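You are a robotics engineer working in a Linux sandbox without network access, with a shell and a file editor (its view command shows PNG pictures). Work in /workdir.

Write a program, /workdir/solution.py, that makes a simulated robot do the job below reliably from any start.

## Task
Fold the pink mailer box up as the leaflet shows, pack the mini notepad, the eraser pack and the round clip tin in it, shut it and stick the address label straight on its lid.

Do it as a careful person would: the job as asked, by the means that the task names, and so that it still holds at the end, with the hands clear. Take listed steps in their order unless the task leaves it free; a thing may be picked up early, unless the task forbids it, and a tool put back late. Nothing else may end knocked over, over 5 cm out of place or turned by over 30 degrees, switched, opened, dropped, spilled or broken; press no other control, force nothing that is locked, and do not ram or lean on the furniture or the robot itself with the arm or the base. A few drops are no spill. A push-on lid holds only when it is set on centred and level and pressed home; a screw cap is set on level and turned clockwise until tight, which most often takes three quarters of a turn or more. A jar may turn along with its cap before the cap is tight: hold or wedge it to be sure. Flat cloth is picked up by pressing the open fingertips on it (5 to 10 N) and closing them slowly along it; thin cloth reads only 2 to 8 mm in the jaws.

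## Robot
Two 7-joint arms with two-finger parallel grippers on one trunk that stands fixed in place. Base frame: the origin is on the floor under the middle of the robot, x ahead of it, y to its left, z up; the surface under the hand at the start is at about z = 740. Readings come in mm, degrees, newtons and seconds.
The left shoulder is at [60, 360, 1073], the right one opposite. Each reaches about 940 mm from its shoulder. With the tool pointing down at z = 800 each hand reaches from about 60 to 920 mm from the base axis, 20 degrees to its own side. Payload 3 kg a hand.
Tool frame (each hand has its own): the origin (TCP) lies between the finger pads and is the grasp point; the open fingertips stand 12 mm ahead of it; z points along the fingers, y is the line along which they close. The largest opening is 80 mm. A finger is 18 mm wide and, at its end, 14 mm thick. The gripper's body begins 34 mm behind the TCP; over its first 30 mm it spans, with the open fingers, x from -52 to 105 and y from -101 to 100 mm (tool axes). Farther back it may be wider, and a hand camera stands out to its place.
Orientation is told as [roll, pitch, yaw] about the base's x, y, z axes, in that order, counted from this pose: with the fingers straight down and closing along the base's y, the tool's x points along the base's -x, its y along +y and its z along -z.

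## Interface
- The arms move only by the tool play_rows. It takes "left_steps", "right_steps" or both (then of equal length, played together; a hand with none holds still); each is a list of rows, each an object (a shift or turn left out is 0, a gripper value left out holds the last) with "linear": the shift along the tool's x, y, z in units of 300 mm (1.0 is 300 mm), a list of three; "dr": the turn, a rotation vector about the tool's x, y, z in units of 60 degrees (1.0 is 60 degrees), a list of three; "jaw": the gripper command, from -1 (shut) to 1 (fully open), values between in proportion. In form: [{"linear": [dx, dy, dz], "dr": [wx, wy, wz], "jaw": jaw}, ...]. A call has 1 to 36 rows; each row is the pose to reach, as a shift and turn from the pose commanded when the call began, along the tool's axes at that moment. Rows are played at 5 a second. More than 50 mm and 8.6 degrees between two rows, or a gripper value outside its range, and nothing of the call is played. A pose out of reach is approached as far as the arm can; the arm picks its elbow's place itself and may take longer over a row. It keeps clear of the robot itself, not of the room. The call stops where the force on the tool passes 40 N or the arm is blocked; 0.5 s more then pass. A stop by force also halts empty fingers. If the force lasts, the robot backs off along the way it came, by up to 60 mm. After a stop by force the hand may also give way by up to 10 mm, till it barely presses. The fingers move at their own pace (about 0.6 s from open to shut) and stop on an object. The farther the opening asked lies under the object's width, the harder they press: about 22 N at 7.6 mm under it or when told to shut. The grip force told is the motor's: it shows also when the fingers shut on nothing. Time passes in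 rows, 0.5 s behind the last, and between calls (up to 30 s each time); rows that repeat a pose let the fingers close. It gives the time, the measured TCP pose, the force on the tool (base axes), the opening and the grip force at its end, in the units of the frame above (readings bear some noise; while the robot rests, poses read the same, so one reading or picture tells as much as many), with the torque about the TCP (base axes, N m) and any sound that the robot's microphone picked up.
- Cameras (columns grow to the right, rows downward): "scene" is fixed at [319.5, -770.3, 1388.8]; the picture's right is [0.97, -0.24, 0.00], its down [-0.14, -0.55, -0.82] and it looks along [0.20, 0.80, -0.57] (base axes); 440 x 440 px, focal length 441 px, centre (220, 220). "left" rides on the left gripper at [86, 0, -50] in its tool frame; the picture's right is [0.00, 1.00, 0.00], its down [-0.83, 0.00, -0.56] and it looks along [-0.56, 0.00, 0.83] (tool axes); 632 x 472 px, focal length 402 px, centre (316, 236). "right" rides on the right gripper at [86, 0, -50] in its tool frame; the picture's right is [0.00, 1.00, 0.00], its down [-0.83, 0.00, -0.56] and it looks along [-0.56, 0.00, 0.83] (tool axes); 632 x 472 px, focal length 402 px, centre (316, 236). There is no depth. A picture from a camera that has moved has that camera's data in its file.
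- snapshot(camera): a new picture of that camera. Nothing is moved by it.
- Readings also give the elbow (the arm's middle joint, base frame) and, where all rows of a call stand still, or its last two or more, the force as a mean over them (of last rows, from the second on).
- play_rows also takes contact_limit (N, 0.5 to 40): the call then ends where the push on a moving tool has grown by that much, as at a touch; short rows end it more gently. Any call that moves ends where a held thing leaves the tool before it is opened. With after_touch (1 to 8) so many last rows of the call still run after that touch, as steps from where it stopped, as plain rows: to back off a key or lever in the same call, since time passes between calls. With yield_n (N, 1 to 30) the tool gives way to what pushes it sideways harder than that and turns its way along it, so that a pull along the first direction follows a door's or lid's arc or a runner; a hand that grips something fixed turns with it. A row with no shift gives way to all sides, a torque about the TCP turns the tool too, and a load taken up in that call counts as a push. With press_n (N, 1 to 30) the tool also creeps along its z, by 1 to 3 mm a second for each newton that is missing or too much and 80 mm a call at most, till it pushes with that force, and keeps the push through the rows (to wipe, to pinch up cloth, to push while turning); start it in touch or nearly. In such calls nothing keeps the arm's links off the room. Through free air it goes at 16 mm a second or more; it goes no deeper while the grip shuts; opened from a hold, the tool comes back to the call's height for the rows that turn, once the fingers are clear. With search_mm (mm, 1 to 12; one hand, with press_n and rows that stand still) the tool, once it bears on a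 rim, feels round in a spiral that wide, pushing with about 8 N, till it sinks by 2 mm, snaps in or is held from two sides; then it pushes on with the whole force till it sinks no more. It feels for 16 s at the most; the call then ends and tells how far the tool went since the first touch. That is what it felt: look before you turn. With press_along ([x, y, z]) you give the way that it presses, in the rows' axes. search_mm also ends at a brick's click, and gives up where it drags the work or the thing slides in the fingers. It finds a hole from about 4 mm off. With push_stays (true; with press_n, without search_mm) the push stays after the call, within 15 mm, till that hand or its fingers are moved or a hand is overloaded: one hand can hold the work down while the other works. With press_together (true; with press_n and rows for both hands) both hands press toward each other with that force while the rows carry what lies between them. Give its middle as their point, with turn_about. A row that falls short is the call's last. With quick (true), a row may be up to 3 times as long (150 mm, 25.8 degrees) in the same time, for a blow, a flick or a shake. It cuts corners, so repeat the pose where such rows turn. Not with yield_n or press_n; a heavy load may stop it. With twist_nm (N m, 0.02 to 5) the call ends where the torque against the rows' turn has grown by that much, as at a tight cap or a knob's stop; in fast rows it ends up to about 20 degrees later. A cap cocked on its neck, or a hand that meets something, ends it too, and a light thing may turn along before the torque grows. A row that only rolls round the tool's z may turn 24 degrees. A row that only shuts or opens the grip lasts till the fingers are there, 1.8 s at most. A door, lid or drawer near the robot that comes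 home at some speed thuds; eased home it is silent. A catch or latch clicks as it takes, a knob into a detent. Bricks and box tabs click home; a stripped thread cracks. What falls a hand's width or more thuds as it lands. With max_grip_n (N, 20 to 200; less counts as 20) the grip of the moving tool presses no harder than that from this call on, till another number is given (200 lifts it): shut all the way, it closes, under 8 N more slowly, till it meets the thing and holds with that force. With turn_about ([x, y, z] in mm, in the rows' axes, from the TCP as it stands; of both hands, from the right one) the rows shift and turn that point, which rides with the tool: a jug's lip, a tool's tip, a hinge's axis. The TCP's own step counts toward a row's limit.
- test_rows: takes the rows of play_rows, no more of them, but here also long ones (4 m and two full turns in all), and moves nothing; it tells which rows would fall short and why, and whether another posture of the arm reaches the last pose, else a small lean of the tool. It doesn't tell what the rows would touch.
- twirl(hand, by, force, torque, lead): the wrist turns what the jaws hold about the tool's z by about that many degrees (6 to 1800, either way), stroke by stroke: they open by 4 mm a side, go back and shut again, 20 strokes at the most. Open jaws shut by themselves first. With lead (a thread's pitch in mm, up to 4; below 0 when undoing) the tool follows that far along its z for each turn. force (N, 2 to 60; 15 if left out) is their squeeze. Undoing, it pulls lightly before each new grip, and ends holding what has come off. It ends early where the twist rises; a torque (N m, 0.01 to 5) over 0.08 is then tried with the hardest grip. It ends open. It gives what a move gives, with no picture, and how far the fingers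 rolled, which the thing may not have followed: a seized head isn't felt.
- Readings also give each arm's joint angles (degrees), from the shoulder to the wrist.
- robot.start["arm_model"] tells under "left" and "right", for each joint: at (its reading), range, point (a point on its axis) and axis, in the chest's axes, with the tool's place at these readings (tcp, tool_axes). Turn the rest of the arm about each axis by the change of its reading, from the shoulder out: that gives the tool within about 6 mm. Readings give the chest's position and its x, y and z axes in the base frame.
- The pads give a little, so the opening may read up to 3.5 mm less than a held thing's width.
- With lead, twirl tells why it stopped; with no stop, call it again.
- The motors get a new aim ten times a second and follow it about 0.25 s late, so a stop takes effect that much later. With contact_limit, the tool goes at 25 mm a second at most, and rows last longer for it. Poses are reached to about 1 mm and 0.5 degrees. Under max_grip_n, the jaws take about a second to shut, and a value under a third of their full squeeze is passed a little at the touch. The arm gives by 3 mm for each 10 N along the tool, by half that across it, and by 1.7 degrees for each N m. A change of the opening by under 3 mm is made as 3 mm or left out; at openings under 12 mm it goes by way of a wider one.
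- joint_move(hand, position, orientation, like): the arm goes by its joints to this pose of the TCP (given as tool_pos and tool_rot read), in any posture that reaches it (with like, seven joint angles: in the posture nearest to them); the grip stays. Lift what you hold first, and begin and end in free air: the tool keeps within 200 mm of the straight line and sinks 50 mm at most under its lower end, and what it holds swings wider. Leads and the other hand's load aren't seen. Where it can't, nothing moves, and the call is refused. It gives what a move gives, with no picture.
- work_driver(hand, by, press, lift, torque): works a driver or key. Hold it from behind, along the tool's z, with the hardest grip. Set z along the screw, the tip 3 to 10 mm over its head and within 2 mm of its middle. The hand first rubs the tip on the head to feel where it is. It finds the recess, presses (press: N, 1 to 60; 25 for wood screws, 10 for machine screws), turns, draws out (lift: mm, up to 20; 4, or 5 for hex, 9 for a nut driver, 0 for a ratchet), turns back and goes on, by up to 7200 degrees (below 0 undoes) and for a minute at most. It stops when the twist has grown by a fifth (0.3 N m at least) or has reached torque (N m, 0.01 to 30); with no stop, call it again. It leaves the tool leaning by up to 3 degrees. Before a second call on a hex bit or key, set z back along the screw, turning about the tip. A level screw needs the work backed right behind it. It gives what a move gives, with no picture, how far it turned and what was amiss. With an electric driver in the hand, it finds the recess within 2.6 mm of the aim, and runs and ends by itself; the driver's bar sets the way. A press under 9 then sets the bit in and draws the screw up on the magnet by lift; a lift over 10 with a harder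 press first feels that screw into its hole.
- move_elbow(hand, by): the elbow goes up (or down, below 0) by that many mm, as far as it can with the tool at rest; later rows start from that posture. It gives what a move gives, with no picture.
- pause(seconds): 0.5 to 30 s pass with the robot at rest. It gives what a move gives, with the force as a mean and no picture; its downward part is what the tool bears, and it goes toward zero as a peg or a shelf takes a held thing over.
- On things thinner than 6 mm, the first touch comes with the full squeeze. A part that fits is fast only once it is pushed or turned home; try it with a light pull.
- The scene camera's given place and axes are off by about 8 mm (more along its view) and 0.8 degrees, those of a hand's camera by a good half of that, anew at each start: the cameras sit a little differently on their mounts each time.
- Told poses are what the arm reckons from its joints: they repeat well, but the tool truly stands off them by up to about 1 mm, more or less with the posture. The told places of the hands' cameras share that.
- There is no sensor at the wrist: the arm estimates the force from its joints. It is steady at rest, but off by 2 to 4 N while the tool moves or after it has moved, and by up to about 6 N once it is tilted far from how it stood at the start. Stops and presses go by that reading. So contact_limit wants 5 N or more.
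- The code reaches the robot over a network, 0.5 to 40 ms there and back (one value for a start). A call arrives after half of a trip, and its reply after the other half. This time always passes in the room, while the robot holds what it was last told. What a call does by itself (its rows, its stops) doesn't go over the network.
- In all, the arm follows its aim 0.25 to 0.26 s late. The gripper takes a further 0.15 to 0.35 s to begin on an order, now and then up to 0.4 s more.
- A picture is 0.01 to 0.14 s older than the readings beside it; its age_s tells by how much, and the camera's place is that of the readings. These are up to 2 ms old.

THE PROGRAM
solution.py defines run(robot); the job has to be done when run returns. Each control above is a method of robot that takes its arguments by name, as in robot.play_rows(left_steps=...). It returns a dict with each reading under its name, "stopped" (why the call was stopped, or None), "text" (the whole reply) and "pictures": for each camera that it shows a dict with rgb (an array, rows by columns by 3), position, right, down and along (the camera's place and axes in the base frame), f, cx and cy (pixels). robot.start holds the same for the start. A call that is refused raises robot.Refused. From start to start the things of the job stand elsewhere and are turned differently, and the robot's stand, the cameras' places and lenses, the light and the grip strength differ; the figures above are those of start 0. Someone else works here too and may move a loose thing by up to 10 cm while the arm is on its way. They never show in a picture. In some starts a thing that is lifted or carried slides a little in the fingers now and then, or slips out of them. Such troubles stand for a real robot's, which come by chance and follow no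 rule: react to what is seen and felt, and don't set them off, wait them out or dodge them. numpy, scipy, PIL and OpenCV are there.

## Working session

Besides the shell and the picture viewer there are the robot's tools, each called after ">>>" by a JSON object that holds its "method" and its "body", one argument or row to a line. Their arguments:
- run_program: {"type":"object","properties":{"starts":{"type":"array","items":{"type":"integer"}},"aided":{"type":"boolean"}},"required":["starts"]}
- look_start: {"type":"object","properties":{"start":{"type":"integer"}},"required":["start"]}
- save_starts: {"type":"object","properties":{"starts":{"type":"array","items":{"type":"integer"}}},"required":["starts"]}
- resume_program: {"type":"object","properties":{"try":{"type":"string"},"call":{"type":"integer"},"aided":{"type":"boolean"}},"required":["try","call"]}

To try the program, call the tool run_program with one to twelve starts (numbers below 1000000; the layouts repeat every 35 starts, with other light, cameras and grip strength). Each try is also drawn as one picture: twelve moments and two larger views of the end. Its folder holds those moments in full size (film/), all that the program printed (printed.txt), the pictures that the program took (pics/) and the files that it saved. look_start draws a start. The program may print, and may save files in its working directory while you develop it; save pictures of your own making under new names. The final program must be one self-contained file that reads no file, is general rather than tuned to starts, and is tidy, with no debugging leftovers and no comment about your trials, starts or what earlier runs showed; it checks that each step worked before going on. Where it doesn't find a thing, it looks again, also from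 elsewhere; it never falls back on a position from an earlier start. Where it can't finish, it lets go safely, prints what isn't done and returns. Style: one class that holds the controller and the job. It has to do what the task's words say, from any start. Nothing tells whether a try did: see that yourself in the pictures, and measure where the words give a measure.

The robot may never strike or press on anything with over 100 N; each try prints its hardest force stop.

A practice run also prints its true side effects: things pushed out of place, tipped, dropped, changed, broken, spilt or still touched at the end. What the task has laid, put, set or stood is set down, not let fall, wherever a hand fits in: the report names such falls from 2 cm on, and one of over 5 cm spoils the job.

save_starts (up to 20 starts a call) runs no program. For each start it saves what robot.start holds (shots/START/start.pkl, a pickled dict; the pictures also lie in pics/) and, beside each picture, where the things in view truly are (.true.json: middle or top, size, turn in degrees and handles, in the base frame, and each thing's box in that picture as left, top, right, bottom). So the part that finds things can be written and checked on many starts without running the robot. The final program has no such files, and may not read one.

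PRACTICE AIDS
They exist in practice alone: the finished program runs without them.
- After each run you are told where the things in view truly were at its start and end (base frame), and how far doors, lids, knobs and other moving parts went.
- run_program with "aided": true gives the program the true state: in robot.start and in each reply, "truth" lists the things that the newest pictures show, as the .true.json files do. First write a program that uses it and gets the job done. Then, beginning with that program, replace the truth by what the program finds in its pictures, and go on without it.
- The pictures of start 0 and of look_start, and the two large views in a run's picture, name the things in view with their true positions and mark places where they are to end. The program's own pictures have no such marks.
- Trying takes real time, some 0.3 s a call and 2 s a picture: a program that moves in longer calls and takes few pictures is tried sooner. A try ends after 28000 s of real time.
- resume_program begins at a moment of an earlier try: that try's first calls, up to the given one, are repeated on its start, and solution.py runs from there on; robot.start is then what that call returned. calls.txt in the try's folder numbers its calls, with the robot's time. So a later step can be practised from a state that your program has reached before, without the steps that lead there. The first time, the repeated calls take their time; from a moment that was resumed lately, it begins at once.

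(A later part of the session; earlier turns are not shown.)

View /workdir/view/sheet0.png

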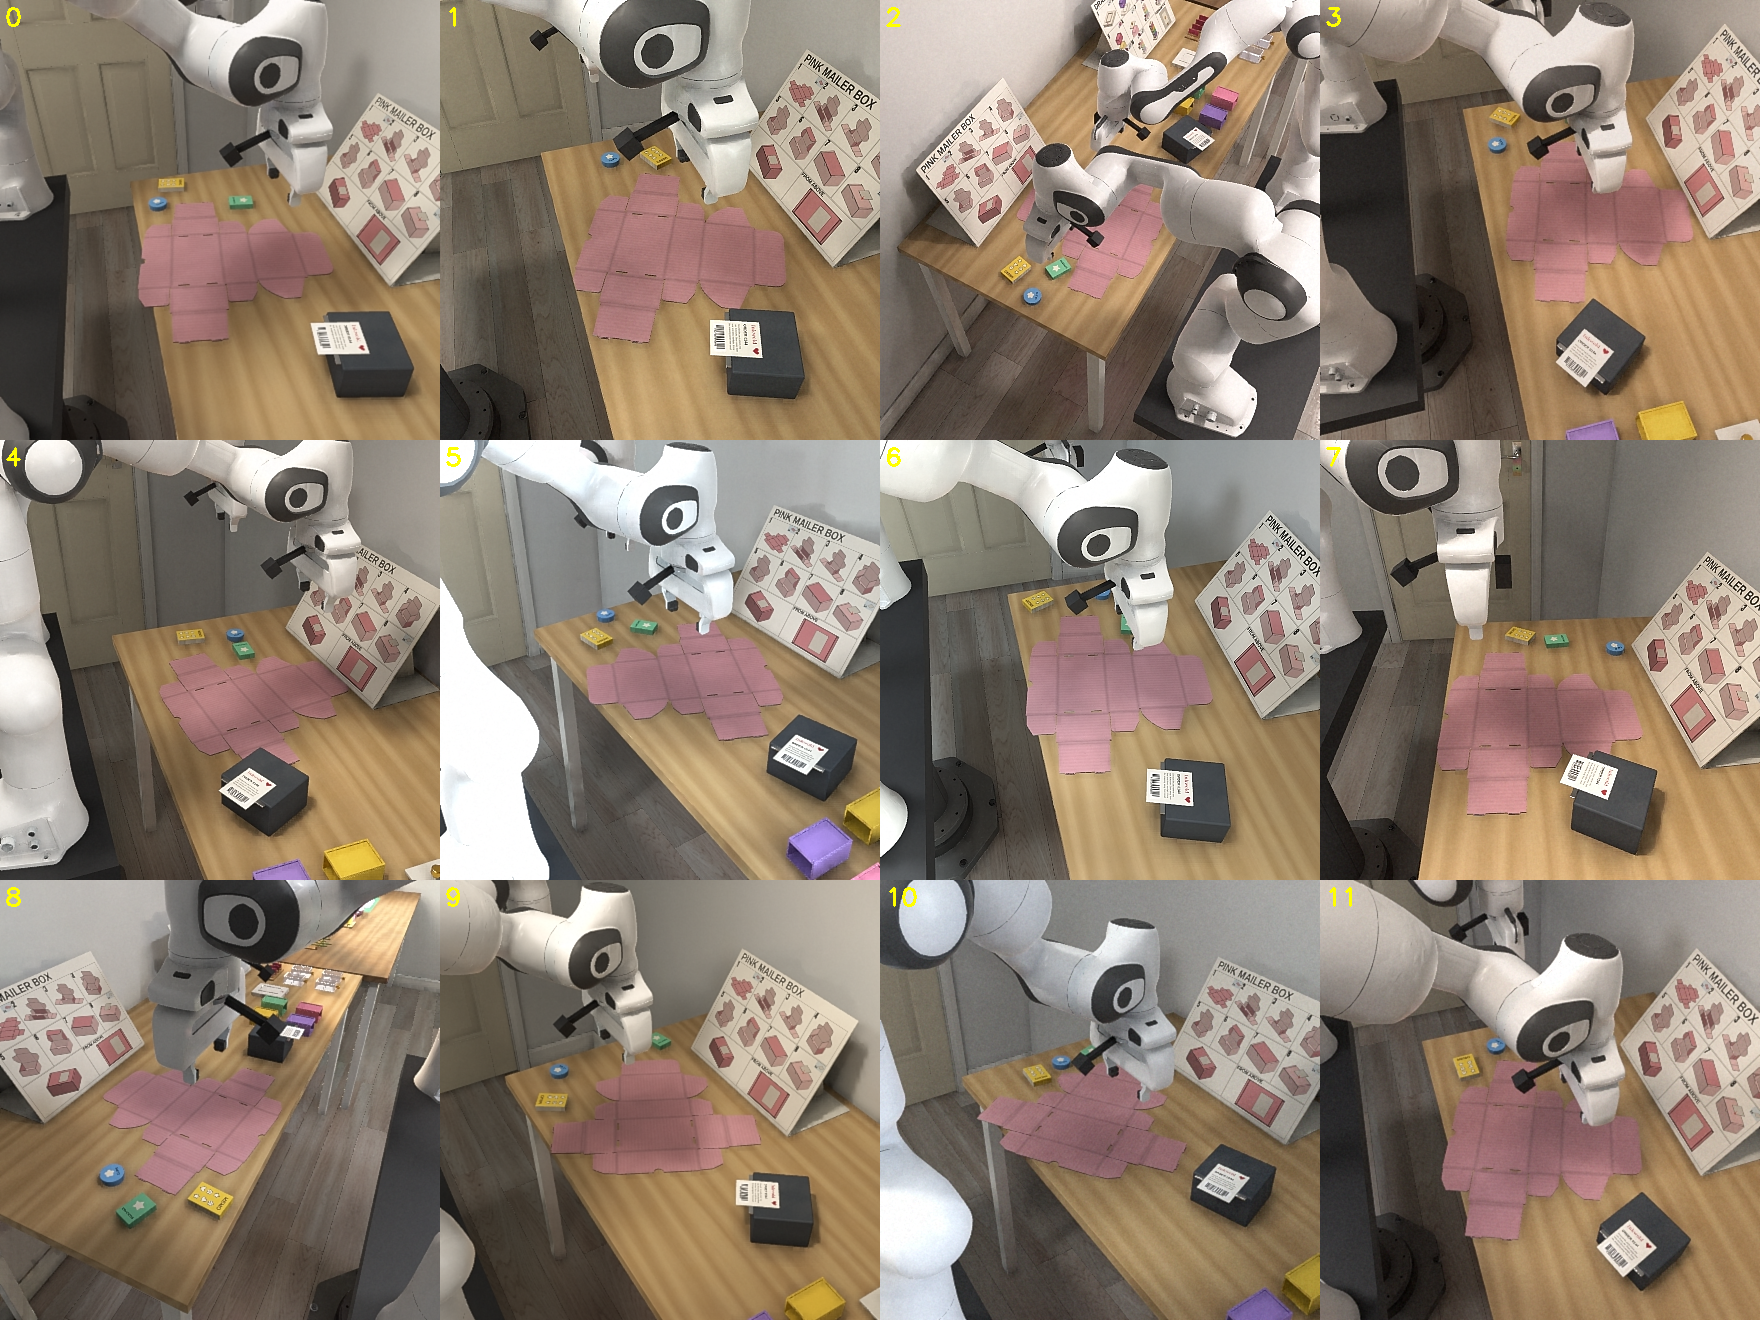

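View /workdir/view/sheet1.png

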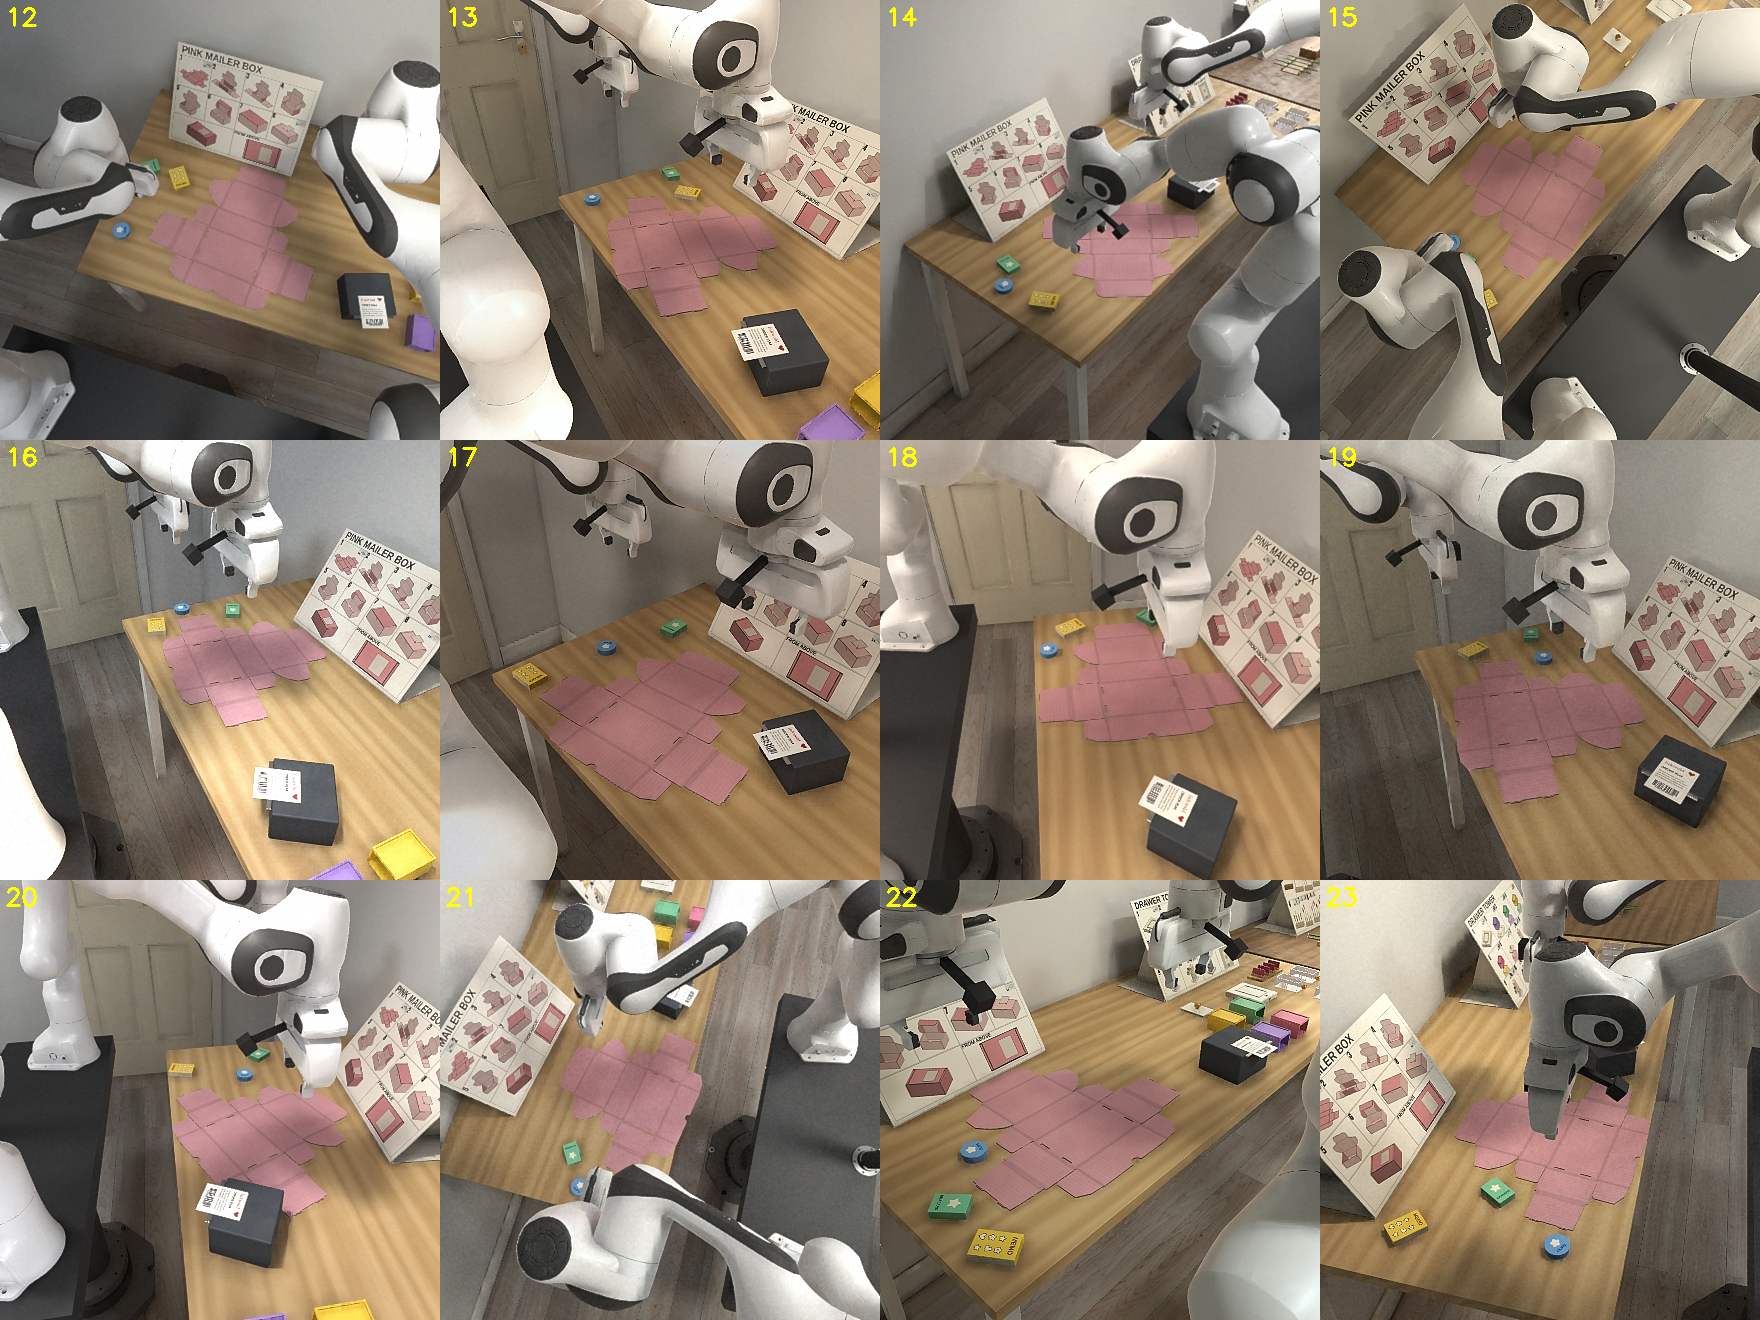

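View /workdir/view/sheet2.png

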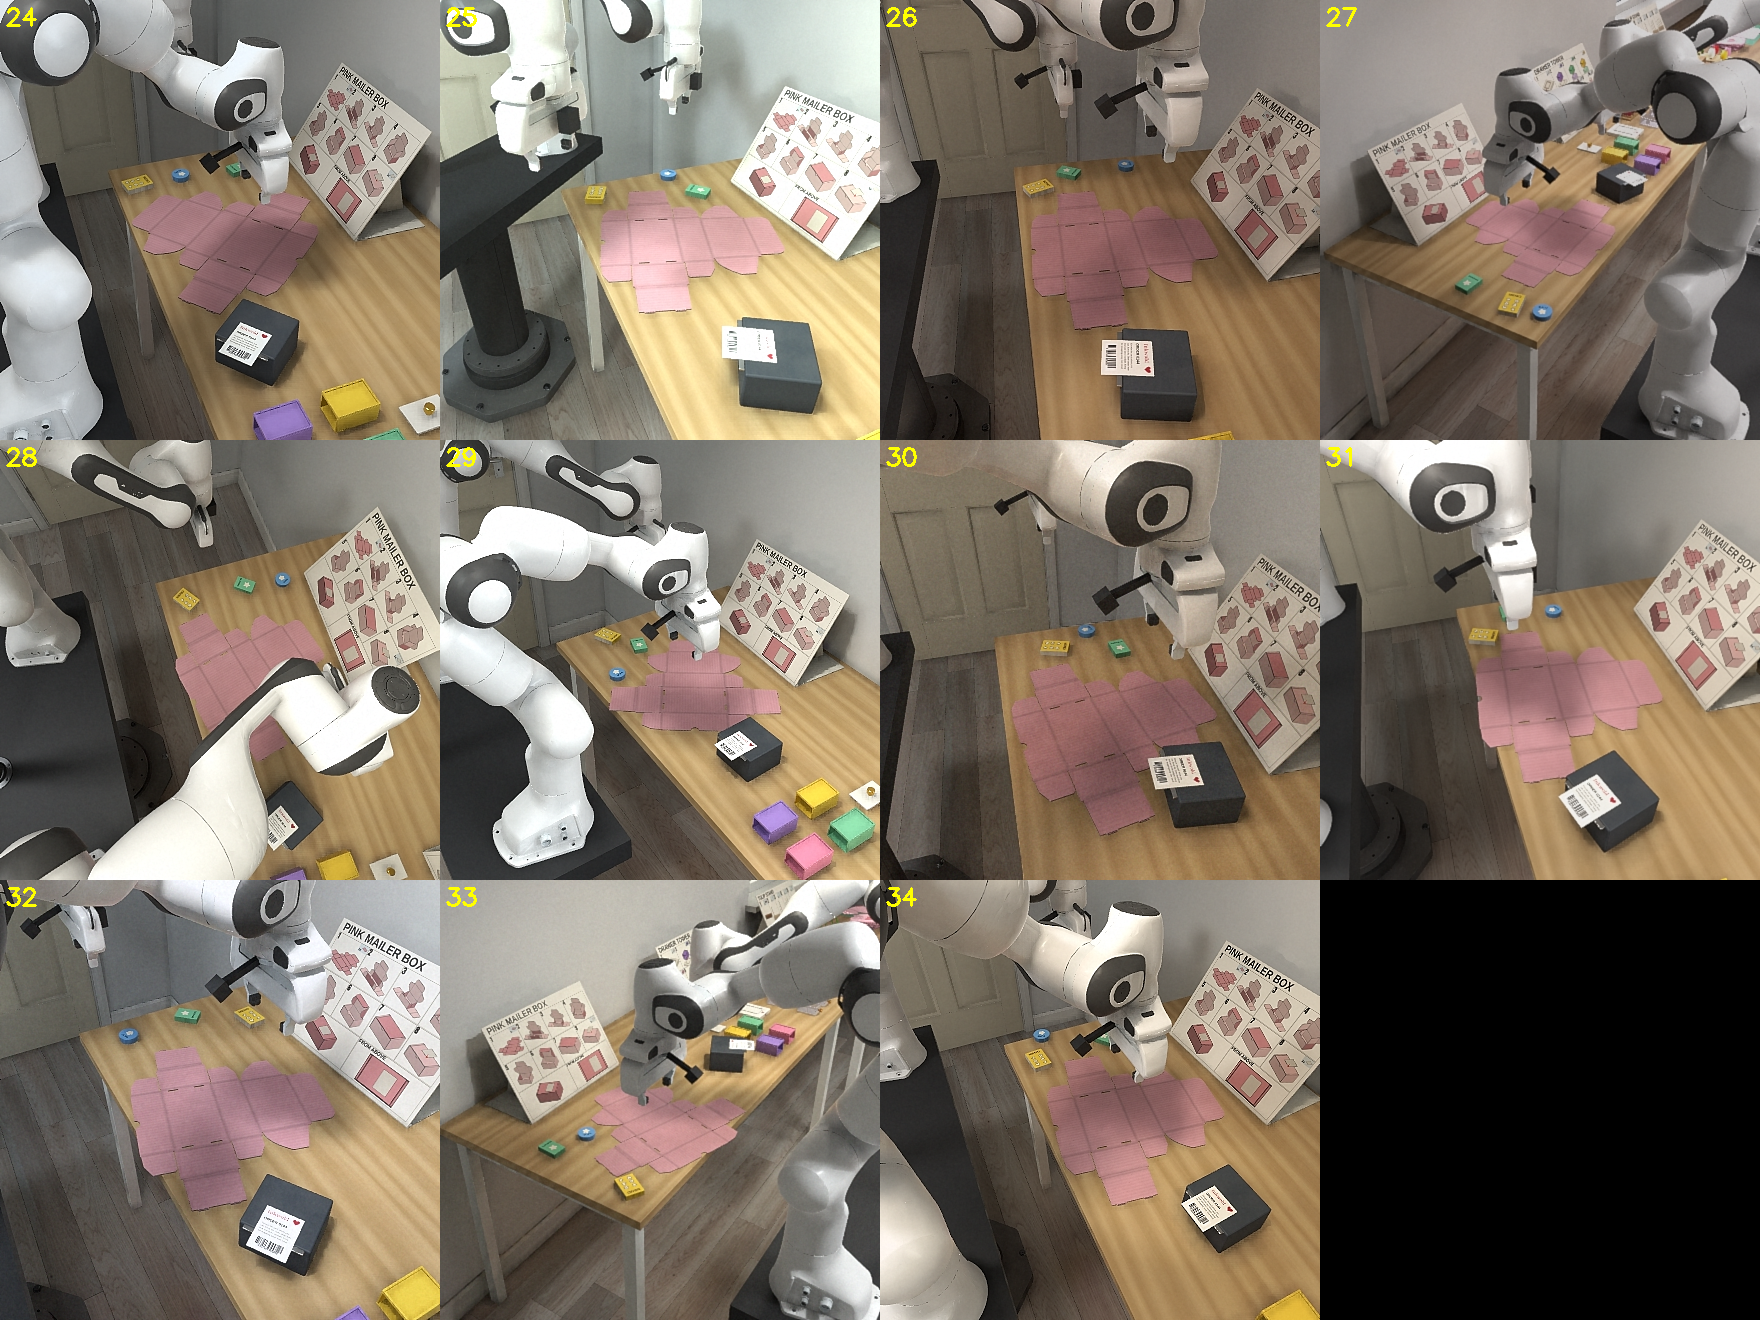

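```bash
cd /workdir; cat > dev/lib0.py <<'E'
import numpy as np, cv2, json
from scipy.spatial.transform import Rotation as Rot
R0=np.diag([-1.,1,-1])
def rpy(r,p,y): return Rot.from_euler('xyz',[r,p,y],degrees=True).as_matrix()@R0
class B:
    def __init__(s,robot):
        s.r=robot; s.last=robot.start; s.n=0
        s.cmd={h:s.pose(h) for h in('left','right')}
    def pose(s,h): return np.array(s.last[h+'_tool_pos'],float), rpy(*s.last[h+'_tool_rot'])
    def go(s,h,p,R,jaw=None,step=40,ang=7,**kw):
        p0,Ra=s.cmd[h]; p=np.array(p,float)
        rv=Rot.from_matrix(Ra.T@R).as_rotvec(degrees=True)
        n=max(1,int(np.ceil(max(np.linalg.norm(p-p0)/step,np.linalg.norm(rv)/ang))))
        P=[(p0+(p-p0)*k/n,Ra@Rot.from_rotvec(rv*k/n,degrees=True).as_matrix()) for k in range(1,n+1)]
        while P:
            C,P=P[:36],P[36:]
            p0,Ra=s.cmd[h]
            rows=[dict(linear=(Ra.T@(q-p0)/300).tolist(),dr=(Rot.from_matrix(Ra.T@Q).as_rotvec(degrees=True)/60).tolist(),**({} if jaw is None else {'jaw':jaw})) for q,Q in C]
            s.last=s.r.play_rows(**{h+'_steps':rows},**kw)
            s.cmd[h]=C[-1]
            if s.last['stopped']:
                print('STOP',s.last['stopped']); s.cmd[h]=s.pose(h); break
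        return s.last
    def snap(s,c):
        r=s.r.snapshot(camera=c); return r
E
cat dev/lib0.py > solution.py; cat >> solution.py <<'E'
def run(robot):
    b=B(robot)
    r=b.go('right',[600,-90,1010],rpy(0,-28,0)); print(r['text']); print(r.keys(), r['pictures'].keys())
    r=b.snap('right'); print(r['text'])
    for y,z in [(-170,990),(20,990),(20,900),(-170,900)]:
        b.go('right',[720 if z>950 else 680,y,z],rpy(0,-28,0)); b.snap('right')
    b.go('right',[520,-20,1020],rpy(0,34,0)); r=b.snap('right'); print(json.dumps(r.get('truth')))
    b.go('right',[420,-20,1130],rpy(0,34,0)); r=b.snap('right'); print(json.dumps(r.get('truth')))
    b.go('right',[400,-100,880],rpy(0,34,0)); b.snap('right')
    b.go('right',[620,-100,880],rpy(0,34,0)); b.snap('right')
    b.go('right',[620,-100,980],rpy(0,0,0))
    b.go('right',[560,-350,900],rpy(0,0,0)); b.snap('right')
    b.go('right',[500,-350,850],rpy(0,-45,0)); b.snap('right')
    b.go('right',[500,-250,900],rpy(0,0,0)); b.snap('scene')
E
```

```text
(no output)
```

>>> {"method": "run_program", "body": {
  "starts": [0],
  "aided": true
}}

```text
start 0: the program ran to its end; ended at 30 s after 25 calls; force stops 0; side effects: none; picture: runs/003_start0/film.png
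truly, at the start (base frame, mm): pink mailer box middle [461.0, -8.0, 741.0], turned -100.0 degrees; mini notepad middle [459.0, 330.0, 748.0], turned -101.0 degrees; pink mailer box inside top [464.0, -9.0, 743.0], turned -100.0 degrees; eraser pack middle [623.0, 186.0, 748.0], turned -102.0 degrees; round clip tin middle [407.0, 236.0, 748.0], turned 23.0 degrees; address label middle [624.0, -355.0, 815.0], turned -104.0 degrees; pink mailer box right lid wing middle [619.0, -146.0, 741.0], turned to 0.0 degrees (shut 90.0, open 0.0); pink mailer box right back ear middle [528.0, -137.0, 741.0], turned to 0.0 degrees (shut 90.0, open 0.0); pink mailer box lid middle [638.0, -40.0, 741.0], turned to -0.0 degrees (shut 90.0, open 0.0); pink mailer box right outer wall middle [438.0, -134.0, 741.0], turned to -0.0 degrees (shut 90.0, open 0.0); pink mailer box back wall middle [550.0, -24.0, 741.0], turned to -0.0 degrees (shut 90.0, open 0.0); pink mailer box right wall top middle [431.0, -171.0, 741.0], turned to 0.0 degrees (shut 90.0, open 0.0); label feeder middle [666.0, -365.0, 777.0], turned -104.0 degrees; pink mailer box right inner wall middle [424.0, -208.0, 741.0], turned to 0.0 degrees (shut 90.0, open 0.0); pink mailer box tuck flap middle [722.0, -56.0, 741.0], turned to -0.0 degrees (shut 90.0, open 0.0); pink mailer box right front ear middle [352.0, -105.0, 741.0], turned to -0.0 degrees (shut 90.0, open 0.0)
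truly, at the end (base frame, mm): pink mailer box middle [461.0, -8.0, 741.0], turned -100.0 degrees; mini notepad middle [459.0, 330.0, 748.0], turned -101.0 degrees; pink mailer box inside top [464.0, -9.0, 743.0], turned -100.0 degrees; eraser pack middle [623.0, 186.0, 748.0], turned -102.0 degrees; round clip tin middle [407.0, 236.0, 748.0], turned 23.0 degrees; address label middle [624.0, -355.0, 815.0], turned -104.0 degrees; pink mailer box right inner wall middle [424.0, -208.0, 741.0], turned to 0.0 degrees (shut 90.0, open 0.0); pink mailer box right wall top middle [431.0, -171.0, 741.0], turned to 0.0 degrees (shut 90.0, open 0.0); pink mailer box right back ear middle [528.0, -137.0, 741.0], turned to 0.0 degrees (shut 90.0, open 0.0); pink mailer box right outer wall middle [438.0, -134.0, 741.0], turned to -0.0 degrees (shut 90.0, open 0.0); pink mailer box right lid wing middle [619.0, -146.0, 741.0], turned to 0.0 degrees (shut 90.0, open 0.0); label feeder middle [666.0, -365.0, 777.0], turned -104.0 degrees; pink mailer box right front ear middle [352.0, -105.0, 741.0], turned to -0.0 degrees (shut 90.0, open 0.0); pink mailer box back wall middle [550.0, -24.0, 741.0], turned to -0.0 degrees (shut 90.0, open 0.0); pink mailer box lid middle [638.0, -40.0, 741.0], turned to -0.0 degrees (shut 90.0, open 0.0); pink mailer box front wall middle [371.0, 9.0, 741.0], turned to 0.0 degrees (shut 90.0, open 0.0)
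truly, parts that move: pink mailer box right lid wing turns from 90 (shut) to 0 (open) degrees: 0 at the start, 0 to 0 on the way, 0 at the end; pink mailer box right back ear turns from 90 (shut) to 0 (open) degrees: 0 at the start, 0 to 0 on the way, 0 at the end; pink mailer box lid turns from 90 (shut) to 0 (open) degrees: -0 at the start, -0 to -0 on the way, -0 at the end; pink mailer box right outer wall turns from 90 (shut) to 0 (open) degrees: -0 at the start, -0 to -0 on the way, -0 at the end; pink mailer box back wall turns from 90 (shut) to 0 (open) degrees: -0 at the start, -0 to -0 on the way, -0 at the end; pink mailer box right wall top turns from 90 (shut) to 0 (open) degrees: 0 at the start, 0 to 0 on the way, 0 at the end; pink mailer box right inner wall turns from 90 (shut) to 0 (open) degrees: 0 at the start, 0 to 0 on the way, 0 at the end; pink mailer box tuck flap turns from 90 (shut) to 0 (open) degrees: -0 at the start, -0 to -0 on the way, -0 at the end
{"name": "eraser pack", "centre": [623.0, 186.0, 748.0], "size": [42.0, 62.0, 16.0], "yaw": -102.0, "tilt": 0, "foot_top_z": [740.0, 756.0]}, {"name": "round clip tin", "centre": [407.0, 236.0, 748.0], "size": [49.0, 49.0, 16.0], "yaw": 23.0, "tilt": 0, "foot_top_z": [740.0, 756.0]}, {"name": "address label", "centre": [624.0, -355.0, 815.0], "size": [64.0, 80.0, 0.0], "yaw": -104.0, "tilt": 0, "foot_top_z": [815.0, 816.0]}, {"name": "pink mailer box left inner wall", "centre": [497.0, 192.0, 741.0], "handles": [[502.0, 218.0, 741.0]], "moves": "turns", "axis": [0.98, -0.18, 0.0], "pivot": [491.0, 159.0, 741.0], "now": 0.0, "shut_open": [90.0, 0.0]}, {"name": "pink mailer box left wall top", "centre": [490.0, 155.0, 741.0], "moves": "turns", "axis": [0.98, -0.18, 0.0], "pivot": [490.0, 152.0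, 741.0], "now": 0.0, "shut_open": [90.0, 0.0]}, {"name": "pink mailer box front wall", "centre": [371.0, 9.0, 741.0], "moves": "turns", "axis": [0.18, 0.98, 0.0], "pivot": [405.0, 2.0, 741.0], "now": 0.0, "shut_open": [90.0, 0.0]}, {"name": "pink mailer box right front ear", "centre": [352.0, -105.0, 741.0], "handles": [[352.0, -125.0, 741.0]], "moves": "turns", "axis": [-0.98, 0.18, 0.0], "pivot": [354.0, -80.0, 741.0], "now": -0.0, "shut_open": [90.0, 0.0]}, {"name": "pink mailer box right outer wall", "centre": [438.0, -134.0, 741.0], "moves": "turns", "axis": [-0.98, 0.18, 0.0], "pivot": [444.0, -100.0, 741.0], "now": -0.0, "shut_open": [90.0, 0.0]}, {"name": "pink mailer box left outer wall", "centre": [484.0, 118.0, 741.0], "moves": "turns", "axis": [0.98, -0.18, 0.0], "pivot": [477.0, 84.0, 741.0], "now": -0.0, "shut_open": [90.0, 0.0]}, {"name": "pink mailer box left back ear", "centre": [569.0, 89.0, 741.0], "handles": [[569.0, 109.0, 741.0]], "moves": "turns", "axis": [0.98, -0.18, 0.0], "pivot": [567.0, 64.0, 741.0], "now": 0.0, "shut_open": [90.0, 0.0]}, {"name": "pink mailer box back wall", "centre": [550.0, -24.0, 741.0], "moves": "turns", "axis": [-0.18, -0.98, 0.0], "pivot": [516.0, -18.0, 741.0], "now": -0.0, "shut_open": [90.0, 0.0]}, {"name": "pink mailer box left front ear", "centre": [393.0, 122.0, 741.0], "handles": [[400.0, 140.0, 741.0]], "moves": "turns", "axis": [0.98, -0.18, 0.0], "pivot": [386.0, 97.0, 741.0], "now": -0.0, "shut_open": [90.0, 0.0]}, {"name": "pink mailer box right wall top", "centre": [431.0, -171.0, 741.0], "moves": "turns", "axis": [-0.98, 0.18, 0.0], "pivot": [431.0, -167.0, 741.0], "now": 0.0, "shut_open": [90.0, 0.0]}]
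```

```bash
cd /workdir; ls -R runs/003_start0; cat runs/003_start0/printed.txt | cut -c1-3000 | head -60; cat runs/003_start0/calls.txt | cut -c1-200 | head
```

```text
runs/003_start0:
calls.txt
film
film.png
pics
printed.txt
solution.py

runs/003_start0/film:
00_0s.png
01_6s.png
02_6s.png
03_11s.png
04_11s.png
05_18s.png
06_18s.png
07_27s.png
08_27s.png
09_30s.png
10_30s.png
11_30s.png

runs/003_start0/pics:
000_left.json
000_left.png
000_right.json
000_right.png
000_scene.json
000_scene.png
002_right.json
002_right.png
004_right.json
004_right.png
006_right.json
006_right.png
009_right.json
009_right.png
011_right.json
011_right.png
014_right.json
014_right.png
016_right.json
016_right.png
018_right.json
018_right.png
021_right.json
021_right.png
024_right.json
024_right.png
027_right.json
027_right.png
029_scene.json
029_scene.png
t: 1.6
left_tool_pos: [595.3, 332.2, 1070.3]
left_tool_rot: [0.0, 0.0, 0.0]
left_wrist_force: [-1.1, 0.1, -0.2]
left_wrist_torque: [-0.01, -0.15, -0.06]
left_width: 80.1
left_grasp_force: 0.0
left_joint angles: [2.5, -1.9, 0.5, 120.9, 0.0, 61.0, 3.0]
left_elbow: [132.1, 356.0, 1392.0]
right_tool_pos: [599.7, -90.0, 1010.4]
right_tool_rot: [0.0, -28.1, -0.2]
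right_wrist_force: [-0.3, 2.4, -0.2]
right_wrist_torque: [-0.08, 0.09, 0.0]
right_width: 80.1
right_grasp_force: 0.0
right_joint angles: [21.2, 5.6, 5.4, 128.9, -33.6, 23.6, 55.2]
right_elbow: [161.9, -311.9, 1378.9]
right joints allow a turn about the tool's z of: [60.0, -260.0]
chest position: [-0.1, -0.2, 1073.0]
chest axes: [[1.0, 0.0, 0.0], [0.0, 1.0, 0.0002], [0.0, -0.0002, 1.0]]
dict_keys(['stopped', 'text', 't', 'left_tool_pos', 'left_tool_rot', 'left_wrist_force', 'left_wrist_torque', 'left_width', 'left_grasp_force', 'left_joint angles', 'left_elbow', 'right_tool_pos', 'right_tool_rot', 'right_wrist_force', 'right_wrist_torque', 'right_width', 'right_grasp_force', 'right_joint angles', 'right_elbow', "right joints allow a turn about the tool's z of", 'chest position', 'chest axes', 'truth', 'pictures']) dict_keys([])
taken
[{"name": "pink mailer box", "centre": [461.0, -8.0, 741.0], "size": [186.0, 113.0, 3.0], "yaw": -100.0, "tilt": 0, "foot_top_z": [740.0, 743.0]}, {"name": "mini notepad", "centre": [459.0, 330.0, 748.0], "size": [50.0, 72.0, 16.0], "yaw": -101.0, "tilt": 0, "foot_top_z": [740.0, 756.0]}, {"name": "pink mailer box inside", "top": [464.0, -9.0, 743.0], "size": [142.0, 86.0], "yaw": -100.0}, {"name": "eraser pack", "centre": [623.0, 186.0, 748.0], "size": [42.0, 62.0, 16.0], "yaw": -102.0, "tilt": 0, "foot_top_z": [740.0, 756.0]}, {"name": "round clip tin", "centre": [407.0, 236.0, 748.0], "size": [49.0, 49.0, 16.0], "yaw": 23.0, "tilt": 0, "foot_top_z": [740.0, 756.0]}, {"name": "address label", "centre": [624.0, -355.0, 815.0], "size": [64.0, 80.0, 0.0], "yaw": -104.0, "tilt": 0, "foot_top_z": [815.0, 816.0]}, {"name": "pink mailer box back wall", "centre": [550.0, -24.0, 741.0], "moves": "turns", "axis": [-0.18, -0.98, 0.0], "pivot": [516.0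, -18.0, 741.0], "now": -0.0, "shut_open": [90.0, 0.0]}, {"name": "pink mailer box right back ear", "centre": [528.0, -137.0, 741.0], "handles": [[521.0, -155.0, 741.0]], "moves": "turns", "axis": [-0.98, 0.18, 0.0], "pivot": [535.0, -113.0, 741.0], "now": 0.0, "shut_open": [90.0, 0.0]}, {"name": "pink mailer box lid", "centre": [638.0, -40.0, 741.0], "moves": "turns", "axis": [-0.18, -0.98, 0.0], "pivot": [584.0, -30.0, 741.0], "now": -0.0, "shut_open": [90.0, 0.0]}, {"name": "pink mailer box left back ear", "centre": [569.0, 89.0, 741.0], "handles": [[569.0, 109.0, 741.0]], "moves": "turns", "axis": [0.98, -0.18, 0.0], "pivot": [567.0, 64.0, 741.0], "now": 0.0, "shut_open": [90.0, 0.0]}, {"name": "pink mailer box right outer wall", "centre": [438.0, -134.0, 741.0], "moves": "turns", "axis": [-0.98, 0.18, 0.0], "pivot": [444.0, -100.0, 741.0], "now": -0.0, "shut_open": [90.0, 0.0]}, {"name": "pink mailer box left outer wall", "centre": [484.0, 118.0, 741.0], "moves": "turns", "axis": [0.98, -0.18, 0.0], "pivot": [477.0, 84.0, 741.0], "now": -0.0, "shut_open": [90.0, 0.0]}, {"name": "pink mailer box front wall", "centre": [371.0, 9.0, 741.0], "moves": "turns", "axis": [0.18, 0.98, 0.0], "pivot": [405.0, 2.0, 741.0], "now": 0.0, "shut_open": [90.0, 0.0]}, {"name": "pink mailer box right lid wing", "centre": [619.0, -146.0, 741.0], "handles": [[624.0, -174.0, 741.0]], "moves": "turns", "axis": [-0.98, 0.18, 0.0], "pivot": [622.0, -121.0, 741.0], "now": 0.0, "shut_open": [90.0, 0.0]}, {"name": "pink mailer box left lid wing", "centre": [657.0, 66.0, 741.0], "handles": [[673.0, 90.0, 741.0]], "moves": "turns", "axis": [0.98, -0.18, 0.0], "pivot": [651.0, 41.0, 741.0], "now": 0.0, "shut_open": [90.0, 0.0]}, {"name": "pink mailer box right wall top", "centre": [431.0, -171.0,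 741.0], "moves": "turns", "axis": [-0.98, 0.18, 0.0], "pivot": [431.0, -167.0, 741.0], "now": 0.0, "shut_open": [90.0, 0.0]}]
[{"name": "pink mailer box", "centre": [461.0, -8.0, 741.0], "size": [186.0, 113.0, 3.0], "yaw": -100.0, "tilt": 0, "foot_top_z": [740.0, 743.0]}, {"name": "mini notepad", "centre": [459.0, 330.0, 748.0], "size": [50.0, 72.0, 16.0], "yaw": -101.0, "tilt": 0, "foot_top_z": [740.0, 756.0]}, {"name": "pink mailer box inside", "top": [464.0, -9.0, 743.0], "size": [142.0, 86.0], "yaw": -100.0}, {"name": "eraser pack", "centre": [623.0, 186.0, 748.0], "size": [42.0, 62.0, 16.0], "yaw": -102.0, "tilt": 0, "foot_top_z": [740.0, 756.0]}, {"name": "round clip tin", "centre": [407.0, 236.0, 748.0], "size": [49.0, 49.0, 16.0], "yaw": 23.0, "tilt": 0, "foot_top_z": [740.0, 756.0]}, {"name": "address label", "centre": [624.0, -355.0, 815.0], "size": [64.0, 80.0, 0.0], "yaw": -104.0, "tilt": 0, "foot_top_z": [815.0, 816.0]}, {"name": "pink mailer box left inner wall", "centre": [497.0, 192.0, 741.0], "handles": [[502.0, 218.0, 741.0]], "moves": "turns", "axis": [0.98, -0.18, 0.0], "pivot": [491.0, 159.0, 741.0], "now": 0.0, "shut_open": [90.0, 0.0]}, {"name": "pink mailer box left wall top", "centre": [490.0, 155.0, 741.0], "moves": "turns", "axis": [0.98, -0.18, 0.0], "pivot": [490.0, 152.0, 741.0], "now": 0.0, "shut_open": [90.0, 0.0]}, {"name": "pink mailer box front wall", "centre": [371.0, 9.0, 741.0], "moves": "turns", "axis": [0.18, 0.98, 0.0], "pivot": [405.0, 2.0, 741.0], "now": 0.0, "shut_open": [90.0, 0.0]}, {"name": "pink mailer box right front ear", "centre": [352.0, -105.0, 741.0], "handles": [[352.0, -125.0, 741.0]], "moves": "turns", "axis": [-0.98, 0.18, 0.0], "pivot": [354.0, -80.0, 741.0], "now": -0.0, "shut_open": [90.0, 0.0]}, {"name": "pink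 mailer box right outer wall", "centre": [438.0, -134.0, 741.0], "moves": "turns", "axis": [-0.98, 0.18, 0.0], "pivot": [444.0, -100.0, 741.0], "now": -0.0, "shut_open": [90.0, 0.0]}, {"name": "pink mailer box left outer wall", "centre": [484.0, 118.0, 741.0], "moves": "turns", "axis": [0.98, -0.18, 0.0], "pivot": [477.0, 84.0, 741.0], "now": -0.0, "shut_open": [90.0, 0.0]}, {"name": "pink mailer box left back ear", "centre": [569.0, 89.0, 741.0], "handles": [[569.0, 109.0, 741.0]], "moves": "turns", "axis": [0.98, -0.18, 0.0], "pivot": [567.0, 64.0, 741.0], "now": 0.0, "shut_open": [90.0, 0.0]}, {"name": "pink mailer box back wall", "centre": [550.0, -24.0, 741.0], "moves": "turns", "axis": [-0.18, -0.98, 0.0], "pivot": [516.0, -18.0, 741.0], "now": -0.0, "shut_open": [90.0, 0.0]}, {"name": "pink mailer box left front ear", "centre": [393.0, 122.0, 741.0], "handles": [[400.0, 140.0, 741.0]], "moves": "turns", "axis": [0.98, -0.18, 0.0], "pivot": [386.0, 97.0, 741.0], "now": -0.0, "shut_open": [90.0, 0.0]}, {"name": "pink mailer box right wall top", "centre": [431.0, -171.0, 741.0], "moves": "turns", "axis": [-0.98, 0.18, 0.0], "pivot": [431.0, -167.0, 741.0], "now": 0.0, "shut_open": [90.0, 0.0]}]
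1 1.6 s play_rows
2 1.7 s snapshot
3 3.0 s play_rows
4 3.1 s snapshot
5 4.6 s play_rows
6 4.7 s snapshot
7 5.8 s play_rows
8 5.8 s snapshot
9 8.1 s play_rows
10 8.2 s snapshot
```

```bash
cd /workdir; cat > dev/mont.py <<'E'
import sys,cv2,numpy as np
# mont.py out cols scale [rot] files...
out,cols,sc=sys.argv[1],int(sys.argv[2]),float(sys.argv[3]); fs=sys.argv[4:]
rot=False
if fs[0]=='rot': rot=True; fs=fs[1:]
ims=[]
for f in fs:
    im=cv2.imread(f)
    if rot and 'scene' not in f and 'film' not in f: im=im[::-1,::-1]
    im=cv2.resize(np.ascontiguousarray(im),None,fx=sc,fy=sc,interpolation=cv2.INTER_CUBIC if sc>1 else cv2.INTER_AREA)
    cv2.putText(im,f.split('/')[-1][:-4],(4,16),0,0.5,(0,255,255),1)
    ims.append(im)
H=max(i.shape[0] for i in ims);W=max(i.shape[1] for i in ims)
ims=[cv2.copyMakeBorder(i,0,H-i.shape[0],0,W-i.shape[1],0) for i in ims]
while len(ims)%cols: ims.append(np.zeros_like(ims[0]))
cv2.imwrite(out,np.vstack([np.hstack(ims[i:i+cols]) for i in range(0,len(ims),cols)]))
E
P=runs/003_start0/pics; python3 dev/mont.py view/a.png 2 1.5 rot $P/006_right.png $P/004_right.png $P/009_right.png $P/011_right.png;  python3 dev/mont.py view/b.png 1 2.5 rot $P/002_right.png; python3 dev/mont.py view/c.png 3 1 rot $P/01[468]_right.png $P/02[147]_right.png
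```

```text
(no output)
```

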